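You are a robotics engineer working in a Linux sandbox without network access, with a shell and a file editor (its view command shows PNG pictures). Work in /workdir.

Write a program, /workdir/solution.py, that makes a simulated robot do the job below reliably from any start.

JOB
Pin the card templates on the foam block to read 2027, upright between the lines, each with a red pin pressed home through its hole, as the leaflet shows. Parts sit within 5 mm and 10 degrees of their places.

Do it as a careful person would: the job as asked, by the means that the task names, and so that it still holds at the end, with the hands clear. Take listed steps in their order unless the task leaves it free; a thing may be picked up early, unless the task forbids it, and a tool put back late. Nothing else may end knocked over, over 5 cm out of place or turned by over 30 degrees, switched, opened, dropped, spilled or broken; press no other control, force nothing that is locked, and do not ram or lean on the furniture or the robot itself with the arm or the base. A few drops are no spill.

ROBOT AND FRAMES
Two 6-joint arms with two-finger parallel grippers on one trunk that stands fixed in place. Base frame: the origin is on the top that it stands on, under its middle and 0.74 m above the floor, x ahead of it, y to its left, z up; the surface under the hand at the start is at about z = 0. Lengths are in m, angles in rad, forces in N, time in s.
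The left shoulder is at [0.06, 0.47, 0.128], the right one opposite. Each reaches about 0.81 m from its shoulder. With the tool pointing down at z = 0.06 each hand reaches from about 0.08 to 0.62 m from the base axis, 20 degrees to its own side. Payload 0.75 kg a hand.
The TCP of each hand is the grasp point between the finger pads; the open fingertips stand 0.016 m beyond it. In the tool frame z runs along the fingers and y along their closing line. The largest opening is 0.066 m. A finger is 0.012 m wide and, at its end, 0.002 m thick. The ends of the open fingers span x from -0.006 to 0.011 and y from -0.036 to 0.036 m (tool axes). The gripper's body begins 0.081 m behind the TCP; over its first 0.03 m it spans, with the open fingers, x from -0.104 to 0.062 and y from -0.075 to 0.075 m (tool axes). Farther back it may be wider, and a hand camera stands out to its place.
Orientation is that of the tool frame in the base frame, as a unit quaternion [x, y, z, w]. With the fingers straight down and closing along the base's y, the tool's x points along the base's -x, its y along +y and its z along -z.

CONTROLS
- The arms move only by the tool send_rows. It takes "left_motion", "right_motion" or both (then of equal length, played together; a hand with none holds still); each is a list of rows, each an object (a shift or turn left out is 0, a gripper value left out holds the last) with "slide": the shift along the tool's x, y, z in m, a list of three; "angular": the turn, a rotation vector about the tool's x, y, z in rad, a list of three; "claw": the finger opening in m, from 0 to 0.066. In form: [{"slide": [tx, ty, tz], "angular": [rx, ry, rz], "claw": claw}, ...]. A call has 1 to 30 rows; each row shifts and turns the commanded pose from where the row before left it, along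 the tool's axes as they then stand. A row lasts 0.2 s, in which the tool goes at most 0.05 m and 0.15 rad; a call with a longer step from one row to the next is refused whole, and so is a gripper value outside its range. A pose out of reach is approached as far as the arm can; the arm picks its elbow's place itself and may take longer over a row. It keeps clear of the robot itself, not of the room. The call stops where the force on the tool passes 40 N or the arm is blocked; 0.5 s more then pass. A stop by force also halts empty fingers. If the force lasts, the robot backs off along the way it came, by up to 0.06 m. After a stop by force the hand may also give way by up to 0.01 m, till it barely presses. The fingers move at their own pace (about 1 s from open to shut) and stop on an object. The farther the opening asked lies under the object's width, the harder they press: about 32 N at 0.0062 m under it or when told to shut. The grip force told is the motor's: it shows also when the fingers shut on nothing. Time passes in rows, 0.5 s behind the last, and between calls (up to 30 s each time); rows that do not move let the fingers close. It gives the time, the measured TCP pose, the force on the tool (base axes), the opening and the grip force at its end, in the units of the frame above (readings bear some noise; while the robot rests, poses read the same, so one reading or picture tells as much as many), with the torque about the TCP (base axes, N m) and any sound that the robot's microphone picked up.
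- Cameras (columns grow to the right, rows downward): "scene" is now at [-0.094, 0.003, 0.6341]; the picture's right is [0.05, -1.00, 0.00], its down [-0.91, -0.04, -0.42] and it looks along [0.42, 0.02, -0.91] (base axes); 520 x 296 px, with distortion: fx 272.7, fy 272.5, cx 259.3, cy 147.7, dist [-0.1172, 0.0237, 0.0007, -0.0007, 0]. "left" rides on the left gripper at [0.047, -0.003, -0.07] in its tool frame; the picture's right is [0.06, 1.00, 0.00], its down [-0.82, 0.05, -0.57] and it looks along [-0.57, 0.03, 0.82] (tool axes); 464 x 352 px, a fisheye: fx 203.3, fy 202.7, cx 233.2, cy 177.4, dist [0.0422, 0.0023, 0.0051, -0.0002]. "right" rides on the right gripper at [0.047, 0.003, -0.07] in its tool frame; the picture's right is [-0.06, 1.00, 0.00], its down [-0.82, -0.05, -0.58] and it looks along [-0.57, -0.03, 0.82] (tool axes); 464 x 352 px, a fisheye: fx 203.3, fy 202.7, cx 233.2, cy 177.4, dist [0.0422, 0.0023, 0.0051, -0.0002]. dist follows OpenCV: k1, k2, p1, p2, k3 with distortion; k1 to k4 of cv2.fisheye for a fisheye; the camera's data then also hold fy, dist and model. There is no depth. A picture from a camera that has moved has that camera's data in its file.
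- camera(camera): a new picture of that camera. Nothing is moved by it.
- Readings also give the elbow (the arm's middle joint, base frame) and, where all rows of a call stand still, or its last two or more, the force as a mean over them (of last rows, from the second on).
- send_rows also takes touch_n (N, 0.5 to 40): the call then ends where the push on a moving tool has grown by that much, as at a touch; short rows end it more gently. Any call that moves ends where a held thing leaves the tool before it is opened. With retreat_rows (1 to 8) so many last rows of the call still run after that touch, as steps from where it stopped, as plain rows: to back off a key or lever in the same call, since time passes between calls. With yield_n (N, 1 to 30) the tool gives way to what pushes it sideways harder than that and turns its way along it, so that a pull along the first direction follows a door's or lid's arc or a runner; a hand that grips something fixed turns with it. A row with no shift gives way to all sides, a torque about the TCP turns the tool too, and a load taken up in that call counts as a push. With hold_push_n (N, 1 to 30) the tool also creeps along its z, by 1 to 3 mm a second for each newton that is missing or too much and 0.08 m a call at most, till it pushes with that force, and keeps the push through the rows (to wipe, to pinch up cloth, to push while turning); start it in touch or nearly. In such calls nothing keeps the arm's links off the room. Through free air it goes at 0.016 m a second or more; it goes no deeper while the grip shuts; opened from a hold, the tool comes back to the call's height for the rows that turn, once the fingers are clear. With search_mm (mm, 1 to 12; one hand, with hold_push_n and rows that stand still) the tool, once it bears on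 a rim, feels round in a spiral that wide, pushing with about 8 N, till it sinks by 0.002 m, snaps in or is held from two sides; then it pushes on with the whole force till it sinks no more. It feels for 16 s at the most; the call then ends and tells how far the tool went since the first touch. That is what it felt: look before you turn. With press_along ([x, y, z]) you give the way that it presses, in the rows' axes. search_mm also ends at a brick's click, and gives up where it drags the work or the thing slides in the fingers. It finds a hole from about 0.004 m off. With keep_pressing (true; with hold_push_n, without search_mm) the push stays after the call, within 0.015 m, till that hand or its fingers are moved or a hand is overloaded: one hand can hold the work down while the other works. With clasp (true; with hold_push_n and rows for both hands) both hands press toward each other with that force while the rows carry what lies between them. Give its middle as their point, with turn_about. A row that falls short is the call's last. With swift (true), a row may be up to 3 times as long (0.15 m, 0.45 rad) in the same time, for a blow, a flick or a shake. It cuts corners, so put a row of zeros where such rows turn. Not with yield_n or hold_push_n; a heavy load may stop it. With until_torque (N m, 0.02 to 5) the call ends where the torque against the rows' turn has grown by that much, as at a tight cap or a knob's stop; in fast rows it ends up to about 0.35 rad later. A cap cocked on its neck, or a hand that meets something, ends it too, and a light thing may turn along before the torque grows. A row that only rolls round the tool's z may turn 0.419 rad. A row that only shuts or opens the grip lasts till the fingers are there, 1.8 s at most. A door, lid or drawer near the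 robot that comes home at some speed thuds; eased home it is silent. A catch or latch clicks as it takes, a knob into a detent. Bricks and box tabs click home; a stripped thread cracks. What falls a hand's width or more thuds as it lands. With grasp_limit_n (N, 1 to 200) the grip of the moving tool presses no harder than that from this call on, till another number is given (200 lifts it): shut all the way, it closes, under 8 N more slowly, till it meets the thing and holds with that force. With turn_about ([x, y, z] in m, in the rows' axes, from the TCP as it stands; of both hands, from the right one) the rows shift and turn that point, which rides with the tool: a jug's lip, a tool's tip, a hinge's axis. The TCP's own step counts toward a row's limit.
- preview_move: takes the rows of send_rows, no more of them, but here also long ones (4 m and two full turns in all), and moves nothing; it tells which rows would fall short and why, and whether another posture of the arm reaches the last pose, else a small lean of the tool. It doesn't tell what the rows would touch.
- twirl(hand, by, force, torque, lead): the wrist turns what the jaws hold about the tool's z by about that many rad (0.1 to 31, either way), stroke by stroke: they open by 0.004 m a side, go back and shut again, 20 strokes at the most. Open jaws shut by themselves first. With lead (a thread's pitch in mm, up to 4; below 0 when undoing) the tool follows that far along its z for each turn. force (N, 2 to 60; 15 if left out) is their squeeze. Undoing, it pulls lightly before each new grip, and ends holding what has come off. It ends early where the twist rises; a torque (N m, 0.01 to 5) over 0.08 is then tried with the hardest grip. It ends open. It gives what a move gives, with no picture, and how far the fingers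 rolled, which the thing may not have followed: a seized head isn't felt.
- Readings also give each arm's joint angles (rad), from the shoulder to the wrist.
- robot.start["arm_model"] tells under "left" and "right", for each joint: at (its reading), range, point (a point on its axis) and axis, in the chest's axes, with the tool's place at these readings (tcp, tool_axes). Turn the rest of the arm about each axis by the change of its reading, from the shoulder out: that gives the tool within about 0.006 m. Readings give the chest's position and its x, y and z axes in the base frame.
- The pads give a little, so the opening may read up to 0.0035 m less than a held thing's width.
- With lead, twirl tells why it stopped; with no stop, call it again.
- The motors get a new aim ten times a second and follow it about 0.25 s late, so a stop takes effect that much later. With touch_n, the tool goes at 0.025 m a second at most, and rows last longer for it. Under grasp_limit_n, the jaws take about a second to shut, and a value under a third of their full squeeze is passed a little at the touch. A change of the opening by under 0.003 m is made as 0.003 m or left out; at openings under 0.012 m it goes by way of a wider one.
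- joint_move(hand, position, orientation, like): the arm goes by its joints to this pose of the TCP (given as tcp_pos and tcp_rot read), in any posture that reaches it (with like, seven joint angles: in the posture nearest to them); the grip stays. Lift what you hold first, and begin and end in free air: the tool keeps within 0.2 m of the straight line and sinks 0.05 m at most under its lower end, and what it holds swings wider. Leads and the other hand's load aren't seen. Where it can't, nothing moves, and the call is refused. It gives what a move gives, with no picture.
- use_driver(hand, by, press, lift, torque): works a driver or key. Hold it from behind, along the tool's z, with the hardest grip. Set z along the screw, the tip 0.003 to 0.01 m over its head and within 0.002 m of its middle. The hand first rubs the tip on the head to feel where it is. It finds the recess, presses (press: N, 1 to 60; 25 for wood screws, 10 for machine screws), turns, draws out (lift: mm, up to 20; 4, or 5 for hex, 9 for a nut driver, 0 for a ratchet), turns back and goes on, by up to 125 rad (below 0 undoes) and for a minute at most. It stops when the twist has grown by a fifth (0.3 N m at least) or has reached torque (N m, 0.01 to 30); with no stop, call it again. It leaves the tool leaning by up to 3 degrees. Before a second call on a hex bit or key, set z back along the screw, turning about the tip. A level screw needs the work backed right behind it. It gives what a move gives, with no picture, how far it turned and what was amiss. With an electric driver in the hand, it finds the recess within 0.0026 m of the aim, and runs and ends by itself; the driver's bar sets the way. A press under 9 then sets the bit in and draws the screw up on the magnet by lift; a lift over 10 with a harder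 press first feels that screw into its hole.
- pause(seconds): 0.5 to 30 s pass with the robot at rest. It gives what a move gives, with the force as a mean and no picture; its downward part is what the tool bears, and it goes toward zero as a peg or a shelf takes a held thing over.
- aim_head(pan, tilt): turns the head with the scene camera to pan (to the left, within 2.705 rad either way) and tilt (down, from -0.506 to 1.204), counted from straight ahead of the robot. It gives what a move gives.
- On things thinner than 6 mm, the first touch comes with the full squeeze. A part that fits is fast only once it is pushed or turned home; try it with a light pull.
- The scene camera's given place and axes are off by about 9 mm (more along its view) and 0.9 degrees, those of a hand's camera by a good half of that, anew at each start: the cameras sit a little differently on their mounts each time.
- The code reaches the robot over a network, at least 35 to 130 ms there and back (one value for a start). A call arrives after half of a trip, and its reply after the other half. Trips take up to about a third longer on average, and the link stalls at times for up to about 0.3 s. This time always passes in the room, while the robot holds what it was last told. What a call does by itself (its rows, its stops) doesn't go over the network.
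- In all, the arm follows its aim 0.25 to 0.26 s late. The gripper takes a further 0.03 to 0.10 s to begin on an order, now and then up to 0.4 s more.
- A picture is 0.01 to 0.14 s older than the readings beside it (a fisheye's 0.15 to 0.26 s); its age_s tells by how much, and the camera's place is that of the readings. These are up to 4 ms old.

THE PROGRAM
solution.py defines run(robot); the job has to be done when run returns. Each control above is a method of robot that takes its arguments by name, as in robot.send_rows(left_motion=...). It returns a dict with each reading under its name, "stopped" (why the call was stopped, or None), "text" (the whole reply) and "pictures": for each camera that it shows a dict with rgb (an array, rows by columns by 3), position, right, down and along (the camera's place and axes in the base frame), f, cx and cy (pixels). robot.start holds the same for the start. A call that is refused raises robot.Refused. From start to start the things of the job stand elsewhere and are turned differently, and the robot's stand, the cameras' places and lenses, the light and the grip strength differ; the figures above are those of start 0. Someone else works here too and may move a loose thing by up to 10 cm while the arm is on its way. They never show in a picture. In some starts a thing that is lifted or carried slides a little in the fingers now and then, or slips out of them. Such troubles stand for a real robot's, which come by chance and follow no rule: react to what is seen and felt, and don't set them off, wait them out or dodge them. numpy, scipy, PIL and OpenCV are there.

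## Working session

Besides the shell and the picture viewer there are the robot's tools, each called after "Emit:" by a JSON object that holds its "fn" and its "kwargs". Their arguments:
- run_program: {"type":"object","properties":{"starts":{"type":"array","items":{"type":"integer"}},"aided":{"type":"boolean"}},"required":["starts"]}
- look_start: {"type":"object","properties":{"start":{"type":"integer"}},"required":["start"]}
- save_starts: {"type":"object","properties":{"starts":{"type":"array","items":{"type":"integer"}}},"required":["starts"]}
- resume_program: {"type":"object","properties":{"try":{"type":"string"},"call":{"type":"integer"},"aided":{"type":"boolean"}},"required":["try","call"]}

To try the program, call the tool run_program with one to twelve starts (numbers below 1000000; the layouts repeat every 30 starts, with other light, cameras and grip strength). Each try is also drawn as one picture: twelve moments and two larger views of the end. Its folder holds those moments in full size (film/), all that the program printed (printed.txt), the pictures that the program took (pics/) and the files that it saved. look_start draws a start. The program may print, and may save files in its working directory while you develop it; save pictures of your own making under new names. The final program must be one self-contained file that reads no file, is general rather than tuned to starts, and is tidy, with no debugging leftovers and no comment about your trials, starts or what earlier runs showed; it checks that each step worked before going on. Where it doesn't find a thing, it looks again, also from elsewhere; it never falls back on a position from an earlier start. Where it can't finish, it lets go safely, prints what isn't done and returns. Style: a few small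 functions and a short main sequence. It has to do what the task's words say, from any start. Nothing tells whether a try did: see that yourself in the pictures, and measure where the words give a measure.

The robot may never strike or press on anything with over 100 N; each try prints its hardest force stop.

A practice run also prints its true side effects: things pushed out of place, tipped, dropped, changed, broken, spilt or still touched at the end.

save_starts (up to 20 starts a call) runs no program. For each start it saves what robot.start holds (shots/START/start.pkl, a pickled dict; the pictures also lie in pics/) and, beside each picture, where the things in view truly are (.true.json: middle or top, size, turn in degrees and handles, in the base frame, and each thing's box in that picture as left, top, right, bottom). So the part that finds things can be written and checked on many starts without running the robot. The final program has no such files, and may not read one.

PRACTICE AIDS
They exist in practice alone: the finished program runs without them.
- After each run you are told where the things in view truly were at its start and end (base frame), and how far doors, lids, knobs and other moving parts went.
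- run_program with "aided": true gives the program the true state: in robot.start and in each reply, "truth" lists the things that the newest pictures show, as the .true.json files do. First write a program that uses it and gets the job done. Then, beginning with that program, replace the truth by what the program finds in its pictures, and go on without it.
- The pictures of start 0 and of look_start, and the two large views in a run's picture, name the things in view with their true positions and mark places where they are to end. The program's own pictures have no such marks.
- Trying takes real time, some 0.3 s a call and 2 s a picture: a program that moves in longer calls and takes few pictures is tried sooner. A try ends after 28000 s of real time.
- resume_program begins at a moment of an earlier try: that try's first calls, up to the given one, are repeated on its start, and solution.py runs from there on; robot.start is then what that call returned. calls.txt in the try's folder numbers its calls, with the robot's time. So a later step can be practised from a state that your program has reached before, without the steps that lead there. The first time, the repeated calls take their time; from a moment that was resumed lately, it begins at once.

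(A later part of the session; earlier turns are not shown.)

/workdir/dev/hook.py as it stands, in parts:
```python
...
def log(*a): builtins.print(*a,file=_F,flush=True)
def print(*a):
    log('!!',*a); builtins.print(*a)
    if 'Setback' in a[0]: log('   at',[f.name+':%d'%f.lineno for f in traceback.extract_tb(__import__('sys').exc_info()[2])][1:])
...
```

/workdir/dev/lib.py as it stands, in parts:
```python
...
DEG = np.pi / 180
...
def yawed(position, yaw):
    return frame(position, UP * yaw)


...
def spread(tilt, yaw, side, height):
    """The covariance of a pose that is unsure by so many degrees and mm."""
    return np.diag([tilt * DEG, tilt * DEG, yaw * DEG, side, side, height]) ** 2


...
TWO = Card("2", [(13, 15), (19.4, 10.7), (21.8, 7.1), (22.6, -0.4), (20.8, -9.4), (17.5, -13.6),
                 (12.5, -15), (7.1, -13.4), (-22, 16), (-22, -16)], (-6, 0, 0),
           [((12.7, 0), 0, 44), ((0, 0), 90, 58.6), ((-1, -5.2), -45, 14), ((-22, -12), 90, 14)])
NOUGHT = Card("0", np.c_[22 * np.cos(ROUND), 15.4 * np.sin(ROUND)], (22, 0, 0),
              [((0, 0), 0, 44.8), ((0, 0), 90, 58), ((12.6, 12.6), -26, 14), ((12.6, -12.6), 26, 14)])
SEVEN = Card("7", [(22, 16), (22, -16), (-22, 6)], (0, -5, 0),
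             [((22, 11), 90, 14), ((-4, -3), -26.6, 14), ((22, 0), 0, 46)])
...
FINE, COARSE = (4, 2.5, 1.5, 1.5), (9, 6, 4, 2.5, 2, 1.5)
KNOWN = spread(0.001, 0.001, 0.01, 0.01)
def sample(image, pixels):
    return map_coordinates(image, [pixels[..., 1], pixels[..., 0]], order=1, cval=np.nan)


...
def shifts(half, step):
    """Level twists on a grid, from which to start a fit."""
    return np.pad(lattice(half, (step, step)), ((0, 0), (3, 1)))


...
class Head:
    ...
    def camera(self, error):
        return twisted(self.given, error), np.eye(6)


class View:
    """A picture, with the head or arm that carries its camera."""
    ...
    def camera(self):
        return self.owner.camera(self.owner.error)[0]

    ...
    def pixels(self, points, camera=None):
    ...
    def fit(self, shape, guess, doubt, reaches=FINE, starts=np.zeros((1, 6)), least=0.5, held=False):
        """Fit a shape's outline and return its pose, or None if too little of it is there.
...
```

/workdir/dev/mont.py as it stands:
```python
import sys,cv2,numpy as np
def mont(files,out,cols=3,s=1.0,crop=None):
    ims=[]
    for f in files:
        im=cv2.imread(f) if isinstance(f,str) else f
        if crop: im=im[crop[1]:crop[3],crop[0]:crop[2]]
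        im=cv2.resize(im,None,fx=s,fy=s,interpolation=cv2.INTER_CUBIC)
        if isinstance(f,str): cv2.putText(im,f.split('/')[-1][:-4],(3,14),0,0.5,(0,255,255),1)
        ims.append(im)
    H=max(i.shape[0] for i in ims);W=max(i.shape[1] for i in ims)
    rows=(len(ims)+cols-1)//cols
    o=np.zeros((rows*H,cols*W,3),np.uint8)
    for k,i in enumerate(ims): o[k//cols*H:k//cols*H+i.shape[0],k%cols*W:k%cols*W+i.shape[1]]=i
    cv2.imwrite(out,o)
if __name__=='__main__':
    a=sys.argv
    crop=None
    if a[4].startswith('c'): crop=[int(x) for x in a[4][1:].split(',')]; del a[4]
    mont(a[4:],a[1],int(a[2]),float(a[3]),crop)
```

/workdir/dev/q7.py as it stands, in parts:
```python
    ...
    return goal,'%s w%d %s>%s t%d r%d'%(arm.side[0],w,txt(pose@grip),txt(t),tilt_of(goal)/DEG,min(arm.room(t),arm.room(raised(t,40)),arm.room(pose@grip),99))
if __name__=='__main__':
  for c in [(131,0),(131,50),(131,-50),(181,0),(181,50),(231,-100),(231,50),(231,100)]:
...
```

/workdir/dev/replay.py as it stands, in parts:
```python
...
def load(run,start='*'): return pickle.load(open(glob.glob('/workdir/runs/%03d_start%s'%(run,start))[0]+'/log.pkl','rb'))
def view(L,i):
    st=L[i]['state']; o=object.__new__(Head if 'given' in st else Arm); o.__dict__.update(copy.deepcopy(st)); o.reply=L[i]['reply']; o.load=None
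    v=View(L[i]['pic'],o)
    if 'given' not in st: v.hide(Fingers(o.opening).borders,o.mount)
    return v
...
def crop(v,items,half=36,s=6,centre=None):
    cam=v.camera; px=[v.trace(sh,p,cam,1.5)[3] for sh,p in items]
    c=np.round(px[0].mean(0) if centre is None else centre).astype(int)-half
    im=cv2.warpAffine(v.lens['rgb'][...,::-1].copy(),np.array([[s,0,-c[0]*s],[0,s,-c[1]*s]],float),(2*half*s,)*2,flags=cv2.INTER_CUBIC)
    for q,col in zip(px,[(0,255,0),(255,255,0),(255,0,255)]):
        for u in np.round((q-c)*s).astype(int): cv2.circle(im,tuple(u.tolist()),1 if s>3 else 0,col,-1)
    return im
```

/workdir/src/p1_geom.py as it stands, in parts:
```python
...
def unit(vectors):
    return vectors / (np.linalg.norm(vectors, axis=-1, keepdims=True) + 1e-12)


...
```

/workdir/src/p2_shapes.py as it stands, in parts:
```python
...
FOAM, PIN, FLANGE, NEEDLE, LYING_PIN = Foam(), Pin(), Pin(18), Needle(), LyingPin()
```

View /workdir/v/a.png

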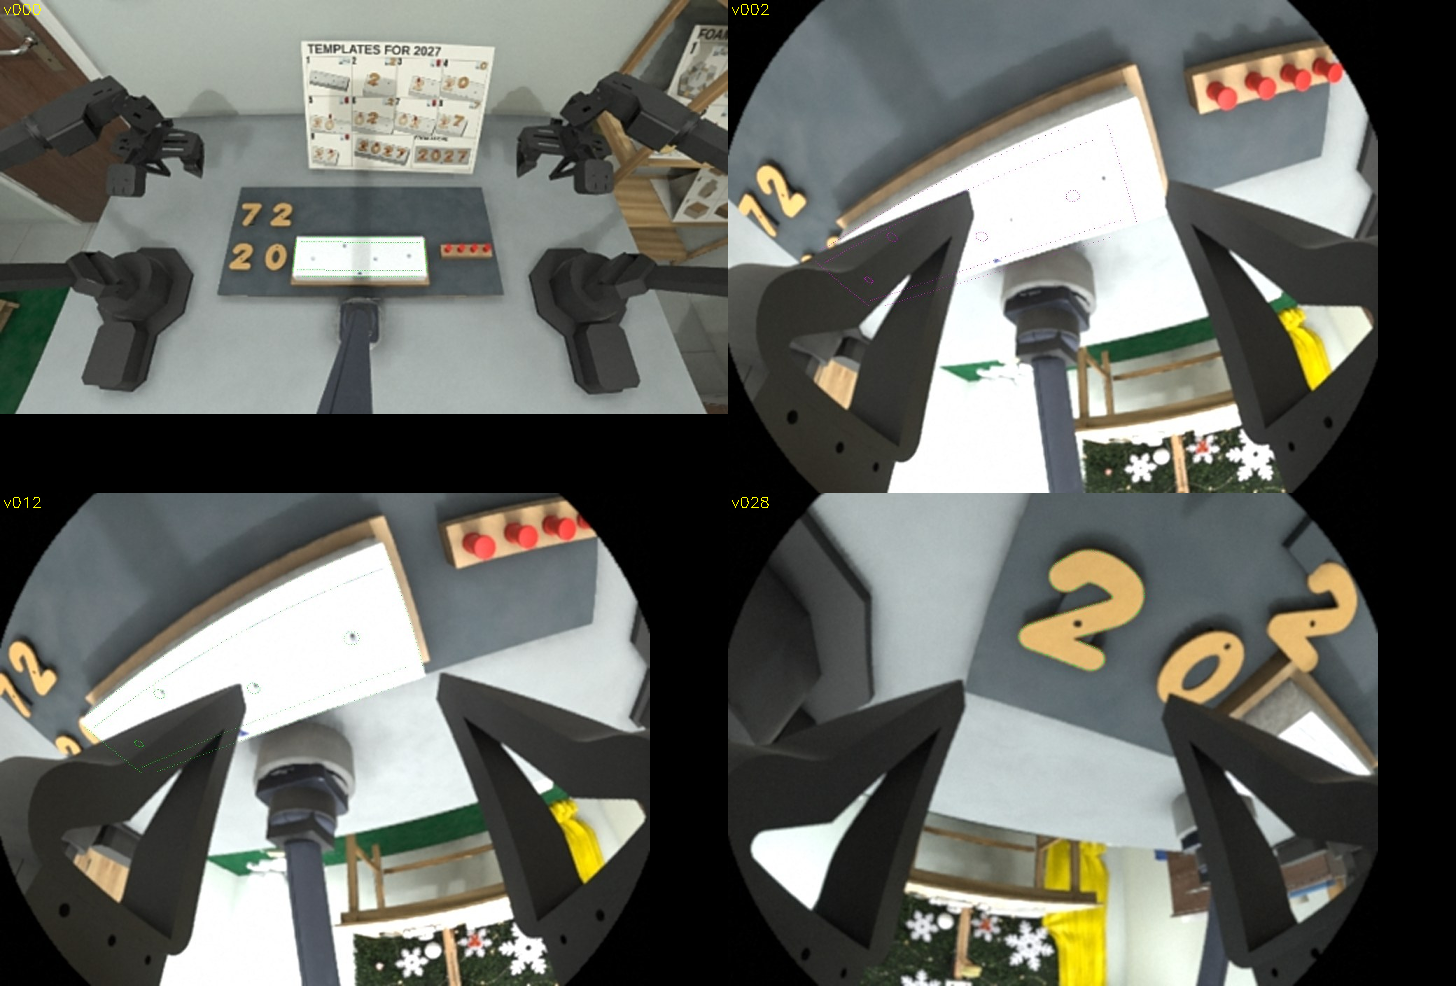

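```bash
cd /workdir; r=runs/025_start19; python3 dev/mont.py v/a.png 3 0.55 $r/v096.jpg $r/v104.jpg $r/v105.jpg $r/v106.jpg $r/v122.jpg $r/v126.jpg $r/v134.jpg $r/v135.jpg $r/v136.jpg; sed -n '205,237p;308,360p' $r/log.txt | cut -c1-200
```

```text
    v96 r Pin m=0.99 (163.6 -215.3 12.8 | 0.0 0.0 -25.0) cam [-0.  -0.2 -0. ] [0.2 0.1 0.5]
  miss [ 0.6 -0.4  1.3] F [0.3 1.  2.5]
  grip 11.3 25.7
    v97 l Foam m=0.49 (138.7 1.9 53.0 | -0.0 0.0 -0.1) cam [ 1.2  1.3 -1.1] [  4.7 -11.3   1.3]
    v98 r Foam m=0.72 (138.7 1.9 53.0 | -0.0 0.0 -0.1) cam [0.1 0.8 0.5] [-0.3  1.5 -1.1]
    v99 r Foam m=0.72 (138.7 1.9 53.0 | -0.0 0.0 -0.1) cam [-0.   0.1  0. ] [ 0.1 -0.  -0. ]
    v100 r Foam m=0.75 (138.7 1.9 53.0 | -0.0 0.0 -0.1) cam [ 0.  0. -0.] [-0.3  0.1 -0.2]
    v100 r 0 m=0.92 (140.1 33.4 52.9 | -0.0 -0.0 0.6) cam [ 0.  0. -0.] [ 0.1 -0.1  0.1]
    v101 l Foam m=0.42 (138.7 1.9 53.0 | -0.0 0.0 -0.1) cam [ 0.1 -0.   0. ] [-0.6  0.5 -0. ]
    v100 r Pin m=0.44 (161.5 35.3 65.8 | 0.2 0.6 -34.5) cam [0. 0. 0.] [0. 0. 0.]
    v100 r Needle m=0.92 (161.7 34.9 66.0 | -0.2 0.4 -34.5) cam [0. 0. 0.] [0. 0. 0.]
    v101 l Pin m=0.36 (159.9 36.1 63.4 | -0.6 -3.9 -34.5) cam [0. 0. 0.] [0. 0. 0.]
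    v101 l Needle m=0.94 (158.8 36.9 63.4 | -0.8 -0.2 -34.5) cam [0. 0. 0.] [0. 0. 0.]
  two-view (-2.9 -0.4 -2.0 | -0.7 -0.4 0.0) tip [-1.9  3.5 10.4] tilt 0.9 [1]
    v102 r Foam m=0.78 (138.7 1.9 53.0 | -0.0 0.0 -0.1) cam [ 0.   0.  -0.1] [-0.  -0.1 -0.2]
    v102 r 0 m=0.82 (140.1 33.5 52.9 | -0.0 -0.0 0.2) cam [ 0.  0. -0.] [ 0. -0.  0.]
    v103 l Foam m=0.42 (138.7 1.9 53.0 | -0.0 0.0 -0.1) cam [ 0. -0.  0.] [-0.2  0.   0. ]
    v102 r Pin m=0.40 (162.5 32.5 59.4 | -0.7 0.8 -34.5) cam [0. 0. 0.] [0. 0. 0.]
    v102 r Needle m=0.79 (163.3 32.1 59.8 | -0.3 0.4 -34.5) cam [0. 0. 0.] [0. 0. 0.]
    v103 l Pin m=0.48 (161.8 33.0 57.3 | -1.0 -4.8 -34.4) cam [0. 0. 0.] [0. 0. 0.]
    v103 l Needle m=1.00 (160.6 33.8 57.2 | -1.3 -1.0 -34.4) cam [0. 0. 0.] [0. 0. 0.]
  two-view (-0.3 -0.0 -0.4 | -0.3 -0.8 0.0) tip [-0.1  0.4  4.2] tilt 1.6 [1]
    v104 r Foam m=0.76 (138.7 1.9 53.0 | -0.0 0.0 -0.1) cam [ 0.  0. -0.] [-0.1 -0.   0.1]
    v104 r 0 m=0.83 (140.1 33.5 52.9 | -0.0 -0.0 0.2) cam [ 0. -0. -0.] [ 0.  -0.   0.1]
    v105 l Foam m=0.43 (138.7 1.9 53.0 | -0.0 0.0 -0.1) cam [ 0. -0.  0.] [-0.1  0.2  0.1]
    v104 r Pin m=0.41 (162.5 32.2 58.8 | -0.8 0.4 -34.4) cam [0. 0. 0.] [0. 0. 0.]
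    v104 r Needle m=0.92 (163.3 31.9 59.1 | -0.2 -0.0 -34.4) cam [0. 0. 0.] [0. 0. 0.]
    v105 l Pin m=0.40 (161.7 32.9 56.8 | -1.0 -3.9 -34.4) cam [0. 0. 0.] [0. 0. 0.]
    v105 l Needle m=1.00 (160.6 33.7 56.8 | -1.2 -0.3 -34.4) cam [0. 0. 0.] [0. 0. 0.]
  two-view (-0.1 0.1 0.1 | 0.1 0.7 0.0) tip [-0.1  0.3  3.8] tilt 1.2 [1]
  push h-34 l30 [ 1.2 -0.1  1.2] 3:[ 1.3 -1.  -2.6]2 6:-9.1/5 8:-15.4/9 0:[  1.8  -0.9 -14.9]8 True
    v106 l Foam m=0.41 (138.7 1.9 53.0 | -0.0 0.0 -0.1) cam [ 0.   0.1 -0. ] [-0.2  0.4 -0.1]
    v106 l Pin m=0.17 NONE (160.7 33.4 41.0 | 0.0 0.0 0.0) cam [0. 0. 0.] [0. 0. 0.]
  two-view (-0.5 0.0 -0.1 | -0.3 -0.3 0.0) tip [-0.   1.6  3.5] tilt 1.0 [179]
  push h-34 l54 [-0.5  1.2  0.8] 3:[-2.2 -2.  -4.8]2 6:-13.7/2 8:-21.2/5 0:[ -2.2  -2.4 -21.1]6 True
    v136 l Foam m=0.40 (136.4 1.7 53.0 | -0.0 0.0 -0.1) cam [ 0.   0.1 -0.1] [-0.2  0.  -0.3]
    v136 l Pin m=0.92 (157.3 33.4 42.0 | -0.1 -0.2 0.0) cam [-0. -0.  0.] [0.  0.1 0.1]
!! Setback at digit 2: the pin is not home yet.
   at ['g:1263', 'pin_card:1165']
    v137 h Foam m=0.69 (135.5 2.9 53.0 | -0.0 -0.0 -0.2) cam [ 0.6  0.1 -0.1] [ 1.2 -3.1 -7.9]
    v138 r Foam m=0.85 (135.5 2.9 53.0 | -0.0 -0.0 -0.2) cam [-0.5 -2.3  0.3] [ 3.9  6.7 -1.1]
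    v139 l Foam m=0.69 (135.5 2.9 53.0 | -0.0 -0.0 -0.2) cam [-1.7  2.9  4.1] [-0.1 -6.1 -9.3]
SLOT 1 call 439 t 668
    v140 h Foam m=0.69 (135.5 2.9 53.0 | -0.0 -0.0 -0.2) cam [ 0.6  0.1 -0.1] [ 1.2 -3.1 -7.9]
    v141 l Foam m=0.71 (135.5 2.9 53.0 | -0.0 0.0 -0.2) cam [-0.  -1.8  0.1] [-2.6  8.   5.7]
    v141 l 0 m=0.94 (135.9 34.3 52.5 | 0.1 0.1 -179.2) cam [0. 0. 0.] [0. 0. 0.]
    v141 l 0 m=0.94 (136.0 34.3 52.6 | -0.0 0.0 -179.2) cam [ 0.  0. -0.] [ 0.  -0.   0.1]
  found card (0.3 31.4 -0.4 | 0.0 -0.0 1.0)
     true two [131  96  54] -87 0; nought [132  32  54] -89 0; two [141 258  19] -90 0; seven [245 258  19] -90 0; block [131   1  32] -90 0
 RESULT card 1 [0.3 0.3] yaw 1.0 True
    v142 h Foam m=0.69 (135.5 2.9 53.0 | -0.0 -0.0 -0.2) cam [ 0.6  0.  -0.1] [ 0.9 -3.3 -8. ]
    v143 l Foam m=0.66 (135.5 2.9 53.0 | -0.0 -0.0 -0.2) cam [-0.2 -0.2 -0.1] [-0.7  0.5  0.8]
    v143 l Pin m=0.80 (156.0 30.9 41.9 | 0.0 -0.0 -0.0) cam [-0.  0.  0.] [ 0.  0. -0.]
  found Pin (20.4 28.1 -11.1 | 0.0 -0.0 0.2)
     true pin [ 153 -186   29] -90 0; pin [151  28  71] -168 180; pin [125  95  56] -105 0; pin [237 -55  17] 0 90; block [131   1  32] -90 0
  pick right Pin w 11.5 h-25 l29 call 451
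    v144 r Pin m=0.76 (156.0 30.9 41.9 | 0.0 0.0 -25.0) cam [-0.1  0.1  0. ] [-1.3 -0.1  1.6]
    v145 r Pin m=0.77 (156.4 30.6 41.9 | 0.0 -0.0 -25.0) cam [-0.1  0.2 -0. ] [-0.4  0.2 -0.4]
    v146 r Pin m=0.75 (156.5 30.4 41.8 | 0.0 0.0 -25.0) cam [-0.1 -0.1  0.1] [-0.4  0.3  0.1]
    v147 r Pin m=0.68 (156.5 30.3 41.8 | 0.0 0.0 -25.0) cam [-0.  -0.1  0. ] [-0.1  0.1  0.3]
  miss [-0.7 -1.1 -0.4] F [-0.8  1.2  1.7]
  grip 11.0 25.8
    v148 l Foam m=0.34 (135.5 2.9 53.0 | -0.0 -0.0 -0.2) cam [0.5 0.1 0.2] [-3.8 -3.2 -4.6]
  push h-25 l30 [ -1.2  -4.1 -11.7] 3:[ -0.9  -3.3 -12.2]7 6:-12.3/9 8:-12.2/14 10:-12.3/14 11:-12.3/15 12:-12.3/16 13:-12.3/18 14:-12.3/19 15:-12.3/18 16:-12.5/22 18:-12.5/24 0:[ -0.2  -1.7 -12.2]6 T
    v149 l Foam m=0.45 (135.5 2.9 53.0 | -0.0 -0.0 -0.2) cam [0.2 0.4 0.3] [-2.1  1.1 -1.9]
    v149 l Pin m=0.88 (155.2 34.7 40.0 | -0.0 -0.1 0.0) cam [-0. -0.  0.] [-0.   0.2  0.1]
 RESULT pin 1 [ -2.4   0.3 -13. ] m 0.88
SLOT 2 call 480 t 737
    v150 h Foam m=0.64 (135.5 2.9 53.0 | -0.0 -0.0 -0.2) cam [ 0.4  0.4 -0.3] [ 3.7 -0.7 -6.8]
    v151 l 2 m=1.00 (144.9 261.3 15.0 | 1.5 0.9 -0.3) cam [0. 0. 0.] [0. 0. 0.]
    v151 l 2 m=1.00 (147.7 256.8 17.9 | 0.0 0.0 -0.6) cam [-1.2 -0.8 -0.3] [ 1.2 -2.2  3.2]
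  found card (11.5 253.9 -35.1 | 0.0 0.0 -0.4)
     true two [132  96  54] -87 0; nought [134  34  54] -89 0; two [141 258  19] -90 0; seven [245 258  19] -90 0; block [132   1  32] -90 0
  pick left 2 w 44 h0 l20 call 489
    v152 l 2 m=1.00 (147.2 256.9 17.6 | 0.0 -0.0 -0.7) cam [-0.1  0.2  0.1] [0.1 0.2 1.5]
    v153 l 2 m=0.99 (146.7 257.2 17.6 | 0.0 -0.0 -0.6) cam [0.1 0.1 0.1] [ 0.1  0.1 -0.4]
    v154 l 2 m=0.97 (146.4 257.0 17.6 | 0.0 -0.0 -0.7) cam [-0.  0.  0.] [ 0.1  0.1 -0. ]
    v155 l 2 m=0.97 (146.1 257.3 17.6 | 0.0 -0.0 -0.8) cam [0.1 0.1 0. ] [-0.1  0.1 -0.4]
  miss [ 0.5 -0.6  0.9] F [0.8 0.  2.5]
  grip 43.0 8.9
    v156 l 2 m=0.87 (145.4 256.7 39.1 | -0.3 -0.0 -1.4) cam [0. 0. 0.] [0. 0. 0.]
  place tilt 0 h0 l20 call 503
    v157 l Foam m=0.56 (135.5 2.9 53.0 | -0.0 -0.0 -0.2) cam [ 0.4 -0.3 -0.1] [2.1 3.7 3.4]
    v157 l 2 m=0.94 (142.2 -24.3 103.2 | 1.4 -0.4 -0.8) cam [0. 0. 0.] [0. 0. 0.]
    v158 l Foam m=0.56 (135.5 2.9 53.0 | -0.0 -0.0 -0.2) cam [-0.   0.1  0. ] [ 0.6 -0.1 -0.2]
    v158 l 2 m=0.88 (139.0 -32.0 71.8 | 0.1 0.4 0.5) cam [0. 0. 0.] [0. 0. 0.]
```

View /workdir/v/a.png

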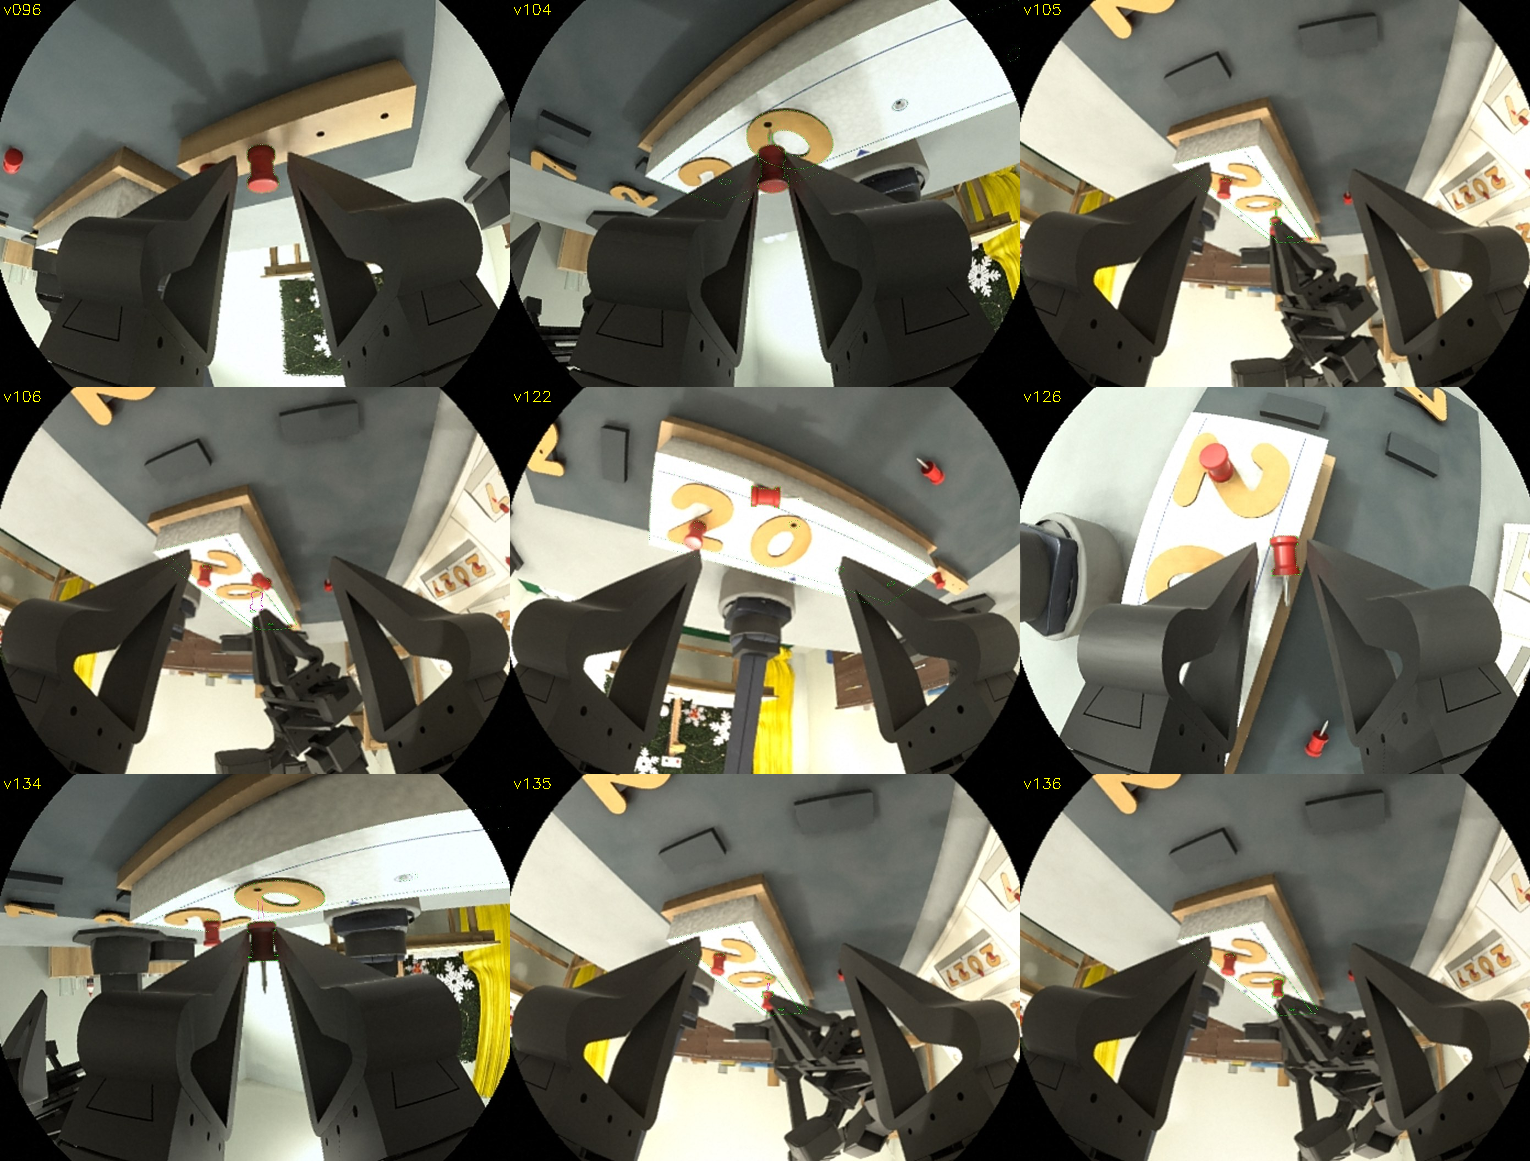

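```bash
cd /workdir/dev; cat > s1.py <<'E'
from replay import *
L=load(25,19)
ims=[]
for i,half,s in ((97,80,5),(105,80,5)):
    v=view(L,i); f=L[i]['foam']
    r=v.fit(FOAM,f,KNOWN,COARSE,shifts((10,10),10),least=0.2)
    ims.append(crop(v,[(FOAM,f)],half,s))
mont(ims,'../v/a.png',2)
E
python3 s1.py; grep -n -B4 "found card (-1.2 88.1" ../runs/025_start19/log.txt | cut -c1-150
```

```text
91-    v46 h Foam m=0.75 (138.7 1.9 53.0 | -0.0 0.0 -0.1) cam [ 0.5 -0.5 -0.1] [ -1.1  -2.5 -10. ]
92-    v47 l Foam m=0.73 (138.7 1.9 53.0 | -0.0 0.0 -0.1) cam [0.3 0.  0.1] [ 1.2 -0.2  2.2]
93-    v47 l 2 m=1.00 (136.7 89.5 50.7 | 0.6 1.8 2.2) cam [0. 0. 0.] [0. 0. 0.]
94-    v47 l 2 m=0.97 (137.6 90.0 52.4 | 0.0 0.0 2.6) cam [ 0.1 -0.3 -0. ] [-0.4 -0.2  0.8]
95:  found card (-1.2 88.1 -0.6 | 0.0 0.0 2.7)
```

View /workdir/v/a.png

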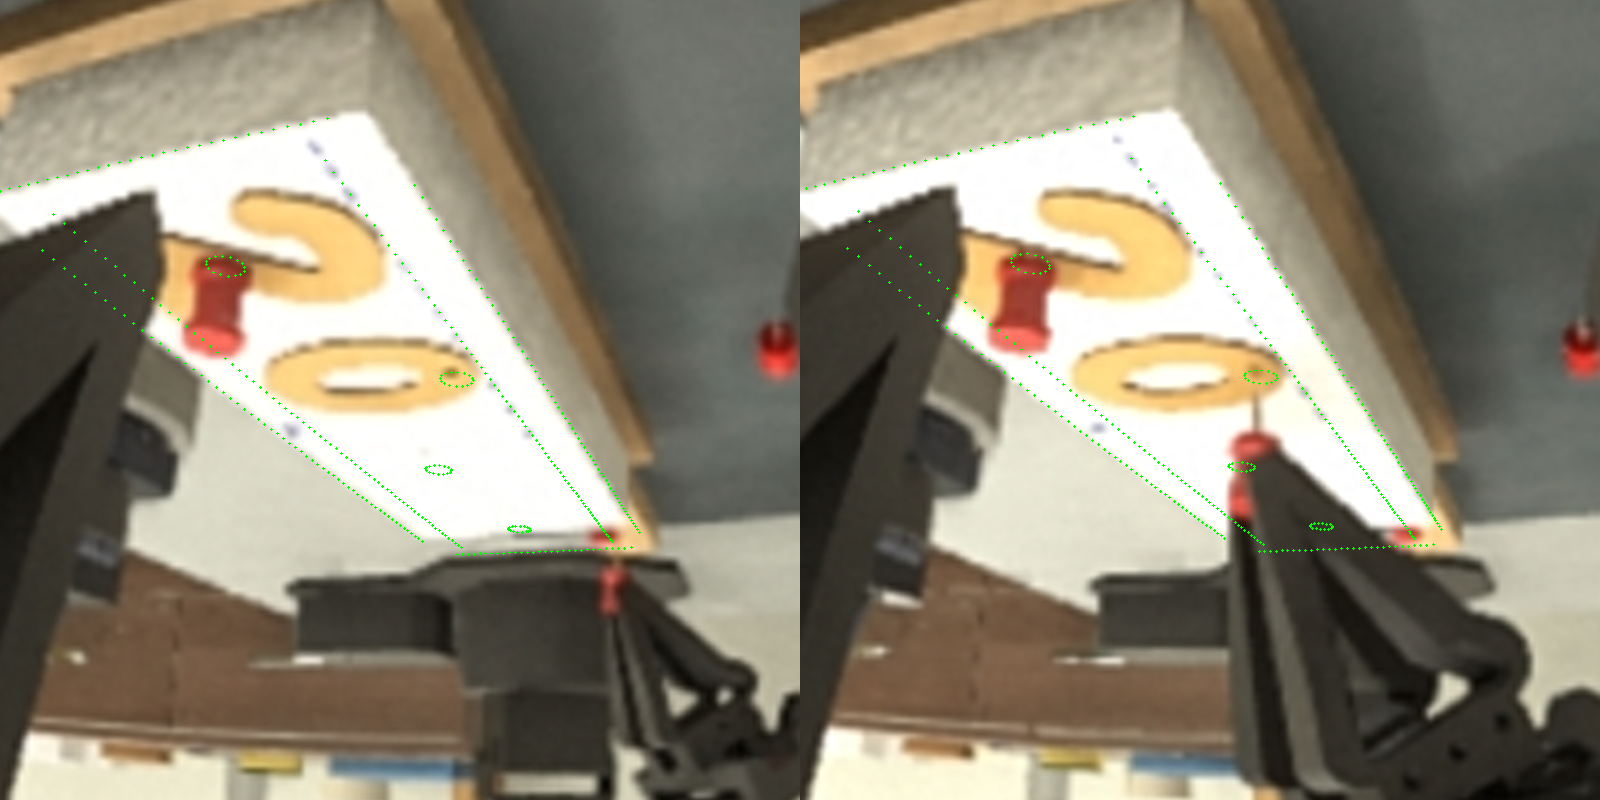

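```bash
cd /workdir/dev; cat > s2.py <<'E'
# collect first foam views after a travel, with a card of known pose in sight
from replay import *
import os
C=[]
for d in sorted(glob.glob('/workdir/runs/02[345]_*')):
    L=pickle.load(open(d+'/log.pkl','rb'))
    for i,l in enumerate(L):
        f=l['fits']; side=l['state'].get('side')
        if not side or not f or f[0][0]!='Foam' or l['foam'] is None: continue
        T=l['truth'] or []
        cards=[]
        blk=[t for t in T if 'block' in t['name']]
        if not blk: continue
        for t in T:
            if 'card' in t['name'] and abs(t['centre'][2]-0.054)<0.0008 and t['tilt']<1:
                cards.append((t['name'].split()[-1],1000*(np.array(t['centre'])-blk[0]['centre']),t['yaw']-blk[0]['yaw']))
        moved=i==0 or [k for k in range(i) if L[k]['state'].get('side')==side]
        prev=L[moved[-1]]['state']['joints'] if moved else None
        if prev is None or np.abs(prev-l['state']['joints']).max()>0.15:
            C.append(dict(l,cards=cards,name=d[-11:]+' v%d %s'%(i,side[0]),args=f[0][3],kw=f[0][4]))
pickle.dump(C,open('/tmp/foamviews.pkl','wb')); print(len(C),sum(bool(c['cards']) for c in C)); print([c['cards'] for c in C if c['cards']][5])
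E
python3 s2.py
```

```text
294 267
[('two', array([ 1., 95., 22.]), 1.0), ('nought', array([ 0., 30., 22.]), 2.0)]
```

```bash
cd /workdir/dev; cat > s3.py <<'E'
from replay import *
import lib,time
from multiprocessing import Pool
C=pickle.load(open('/tmp/foamviews.pkl','rb'))
K=dict(two=TWO,nought=NOUGHT,seven=SEVEN)
def one(i):
    c=C[i]; v=view(C,i); kw=dict(c['kw'],least=0.05)
    v.fit(FOAM,c['foam'],KNOWN,*c['args'],**kw); m=v.match; errs=[]
    for n,p,yaw in c['cards']:
        g=c['foam']@yawed((p[0],p[1],0),yaw*DEG)
        if np.linalg.norm(g[:3,3]-v.camera[:3,3])>230: continue
        r=v.fit(K[n],g,spread(.01,2,6,.01),COARSE,shifts((8,8),8),least=.7,held=True)
        if r is not None: errs.append((r-g)[:2,3])
    return m,(min(errs,key=np.linalg.norm) if errs else None)
def report(title,verbose=True):
    t=time.time()
    with Pool(2) as P: R=P.map(one,range(len(C)))
    e=np.array([np.linalg.norm(r[1]) for r in R if r[1] is not None]); m=np.array([r[0] for r in R])
    print(title,'n',len(e),'err pct',np.percentile(e,[50,80,90,95,99]),'>3:',(e>3).sum(),'match',np.percentile(m,[0,2,5,10,50]),'%.0fs'%(time.time()-t))
    if verbose:
        for i,r in enumerate(R):
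            if r[1] is not None and np.linalg.norm(r[1])>3.2: print('   ',i,C[i]['name'],'m %.2f'%r[0],r[1])
    return R
if __name__=='__main__': report('now')
E
OMP_NUM_THREADS=1 OPENBLAS_NUM_THREADS=1 python3 s3.py
```

```text
now n 217 err pct [0.67 1.48 4.52 6.52 7.75] >3: 25 match [0.34 0.46 0.51 0.54 0.69] 62s
    30 024_start10 v84 r m 0.75 [0.53 4.93]
    45 024_start11 v74 l m 0.74 [ 0.18 -5.65]
    111 025_start15 v94 l m 0.68 [ 0.19 -7.77]
    112 025_start15 v96 l m 0.73 [ 0.17 -7.14]
    120 025_start15 v130 l m 0.66 [-0.34 -8.11]
    121 025_start15 v132 l m 0.74 [-0.23 -7.37]
    155 025_start17 v105 l m 0.76 [ 0.69 -4.56]
    161 025_start17 v154 l m 0.73 [ 0.11 -5.85]
    175 025_start18 v35 l m 0.78 [-0.23 -6.6 ]
    176 025_start18 v37 l m 0.70 [-0.17 -5.46]
    190 025_start18 v145 l m 0.51 [ 0.63 -5.77]
    191 025_start18 v153 l m 0.62 [ 0.28 -5.86]
    199 025_start19 v45 l m 0.68 [ 0.43 -6.2 ]
    200 025_start19 v47 l m 0.73 [ 0.14 -6.57]
    214 025_start19 v139 l m 0.69 [-0.15 -4.96]
    219 025_start19 v169 r m 0.62 [1.24 3.3 ]
    252 025_start21 v23 l m 0.73 [-0.49 -7.41]
    253 025_start21 v25 l m 0.70 [-0.59 -6.94]
    254 025_start21 v33 l m 0.78 [-0.77 -7.63]
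    255 025_start21 v35 l m 0.72 [-0.51 -7.04]
    267 025_start21 v119 r m 0.71 [-0.06  4.45]
    268 025_start21 v120 l m 0.69 [-1.   -3.16]
    272 025_start21 v146 l m 0.60 [-0.66 -6.18]
    287 025_start22 v108 l m 0.73 [ 0.88 -6.45]
    291 025_start22 v134 l m 0.60 [ 0.26 -9.24]
```

```bash
cd /workdir/dev; cat > s4.py <<'E'
from s3 import *
ims=[]
for i in map(int,sys.argv[1:]):
    c=C[i]; v=view(C,i); v.fit(FOAM,c['foam'],KNOWN,*c['args'],**dict(c['kw'],least=0.05))
    im=crop(v,[(FOAM,c['foam'])],130,3,centre=(260,140)); cv2.putText(im,c['name'],(5,20),0,.6,(0,255,255),1); ims.append(im)
mont(ims,'../v/a.png',2)
E
python3 s4.py 111 200 252 291
```

```text
(no output)
```

View /workdir/v/a.png

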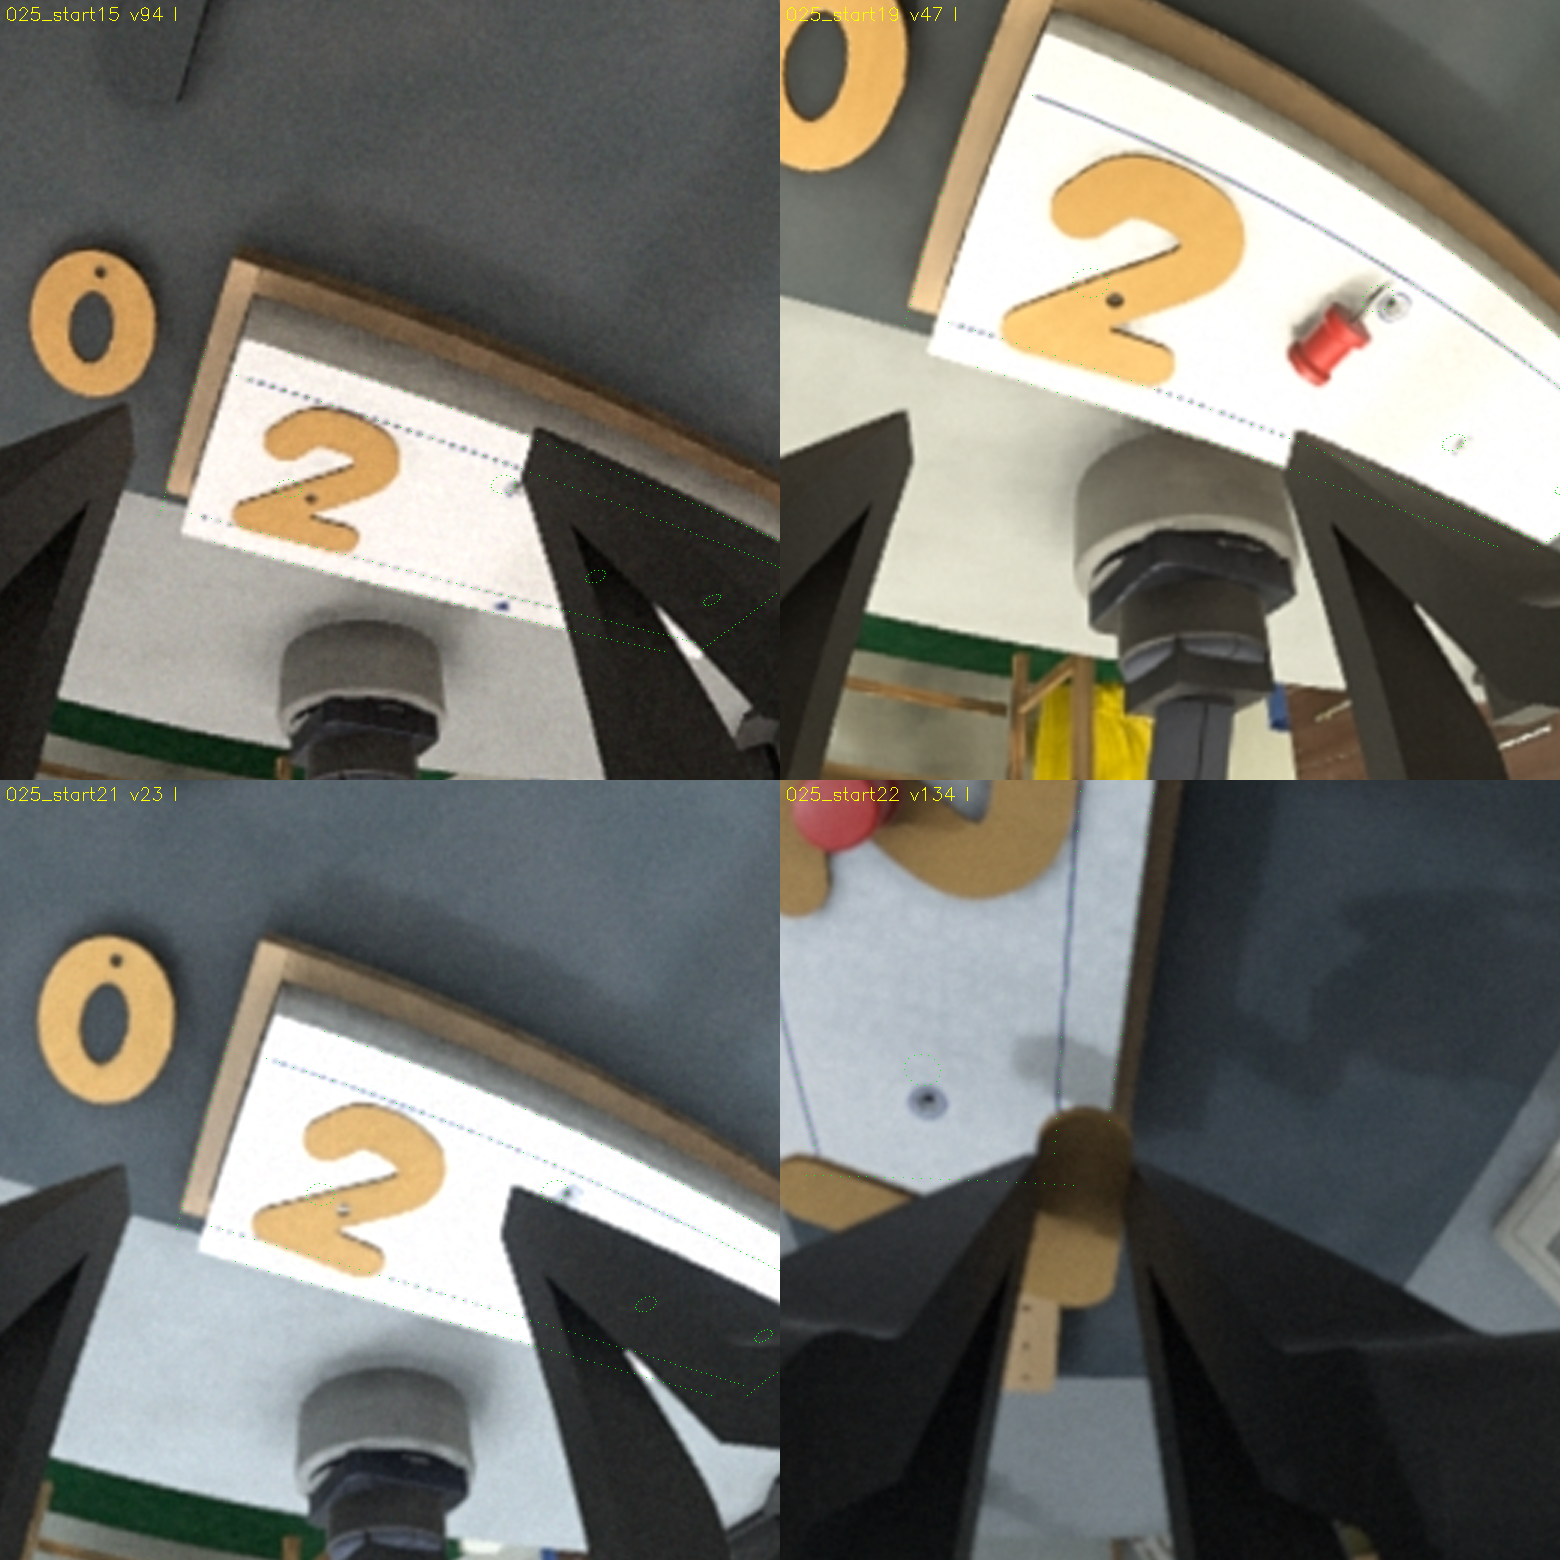

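```bash
cd /workdir/dev; cat > s5.py <<'E'
from s3 import *
old=lib.find_edges
P={}
def fe(image, pixels, across, is_line, reach):
    steps = np.arange(-reach - 2.5, reach + 2.6, 0.5)
    cut = sample(image, pixels[:, None] + steps[:, None] * unit(across)[:, None])
    edge = (cut[:, 1:-7] + cut[:, 2:-6] + cut[:, 3:-5] - cut[:, 5:-3] - cut[:, 6:-2] - cut[:, 7:-1]) / 3
    sides = cut[:, :-8], cut[:, 8:]
    line = (sides[0] + sides[1]) / 2 - cut[:, 4:-4]
    steps, response = steps[4:-4], np.where(is_line[:, None], line, edge)
    peak = (response >= np.roll(response, 1, 1)) & (response >= np.roll(response, -1, 1))
    merit = np.minimum(response,P['cap']) * np.abs(sides[0]) ** P['power']
    rows = np.arange(len(pixels))
    best = np.nan_to_num(merit * (0.01+peak) * (1 - 0.3 * (steps / reach) ** 2))[:, 1:-1].argmax(1) + 1
    a, b, c = (response[rows, best + i] for i in (-1, 0, 1))
    offset = steps[best] + 0.5 * np.clip((c - a) / np.maximum(2 * (2 * b - a - c), 1e-6), -1, 1)
    seen = np.isfinite(offset); merit=merit[rows,best]
    strong = np.percentile(merit[seen & ~is_line], 85) if (seen & ~is_line).any() else 0
    even = np.abs(sides[0] - sides[1])[rows, best] < 0.8 * b
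    return np.nan_to_num(offset), seen, seen & np.where(is_line, even & (b > 8), (b > 12) & (merit > P['gate'] * strong))
st=View.settle
def settle(s,shape,*a):
    lib.find_edges=fe if shape is FOAM else old
    return st(s,shape,*a)
View.settle=settle
if __name__=='__main__':
  for p in [dict(cap=999,power=3,gate=.15),dict(cap=60,power=3,gate=.3),dict(cap=40,power=4,gate=.3),dict(cap=30,power=2,gate=.45)]:
    P.update(p); report(str(p))
E
OMP_NUM_THREADS=1 OPENBLAS_NUM_THREADS=1 python3 s5.py
```

```text
{'cap': 999, 'power': 3, 'gate': 0.15} n 221 err pct [0.65 1.29 1.9  2.56 8.66] >3: 8 match [0.34 0.47 0.52 0.54 0.68] 64s
    190 025_start18 v145 l m 0.54 [ 0.64 -5.53]
    191 025_start18 v153 l m 0.58 [ 0.23 -9.09]
    219 025_start19 v169 r m 0.66 [ 1.52 -4.68]
    222 025_start19 v174 r m 0.53 [0.14 3.7 ]
    253 025_start21 v25 l m 0.60 [-0.55 -7.12]
    255 025_start21 v35 l m 0.64 [-0.47 -7.8 ]
    272 025_start21 v146 l m 0.57 [-0.69 -8.84]
    291 025_start22 v134 l m 0.60 [ 0.26 -9.26]
{'cap': 60, 'power': 3, 'gate': 0.3} n 220 err pct [0.65 1.29 1.83 2.47 8.69] >3: 7 match [0.33 0.47 0.51 0.54 0.68] 74s
    176 025_start18 v37 l m 0.61 [-0.14 -7.21]
    191 025_start18 v153 l m 0.58 [ 0.23 -9.09]
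    219 025_start19 v169 r m 0.66 [ 1.52 -4.68]
    253 025_start21 v25 l m 0.60 [-0.55 -7.12]
    255 025_start21 v35 l m 0.64 [-0.47 -7.77]
    272 025_start21 v146 l m 0.58 [-0.68 -8.88]
    291 025_start22 v134 l m 0.59 [ 0.25 -9.25]
{'cap': 40, 'power': 4, 'gate': 0.3} n 220 err pct [0.65 1.3  1.89 2.47 8.68] >3: 7 match [0.31 0.47 0.51 0.55 0.68] 72s
    191 025_start18 v153 l m 0.60 [ 0.23 -9.09]
    219 025_start19 v169 r m 0.66 [ 1.52 -4.68]
    222 025_start19 v174 r m 0.53 [0.15 3.68]
    253 025_start21 v25 l m 0.60 [-0.55 -7.12]
    255 025_start21 v35 l m 0.64 [-0.47 -7.77]
    272 025_start21 v146 l m 0.58 [-0.68 -8.86]
    291 025_start22 v134 l m 0.57 [ 0.25 -9.2 ]
{'cap': 30, 'power': 2, 'gate': 0.45} n 219 err pct [0.67 1.28 1.9  2.5  8.4 ] >3: 8 match [0.33 0.47 0.52 0.55 0.69] 65s
    176 025_start18 v37 l m 0.61 [-0.14 -6.92]
    190 025_start18 v145 l m 0.52 [ 0.64 -5.63]
    191 025_start18 v153 l m 0.58 [ 0.23 -9.09]
    219 025_start19 v169 r m 0.66 [ 1.52 -4.68]
    253 025_start21 v25 l m 0.60 [-0.55 -7.12]
    255 025_start21 v35 l m 0.64 [-0.47 -7.77]
    272 025_start21 v146 l m 0.58 [-0.69 -8.74]
    291 025_start22 v134 l m 0.58 [ 0.26 -8.53]
```

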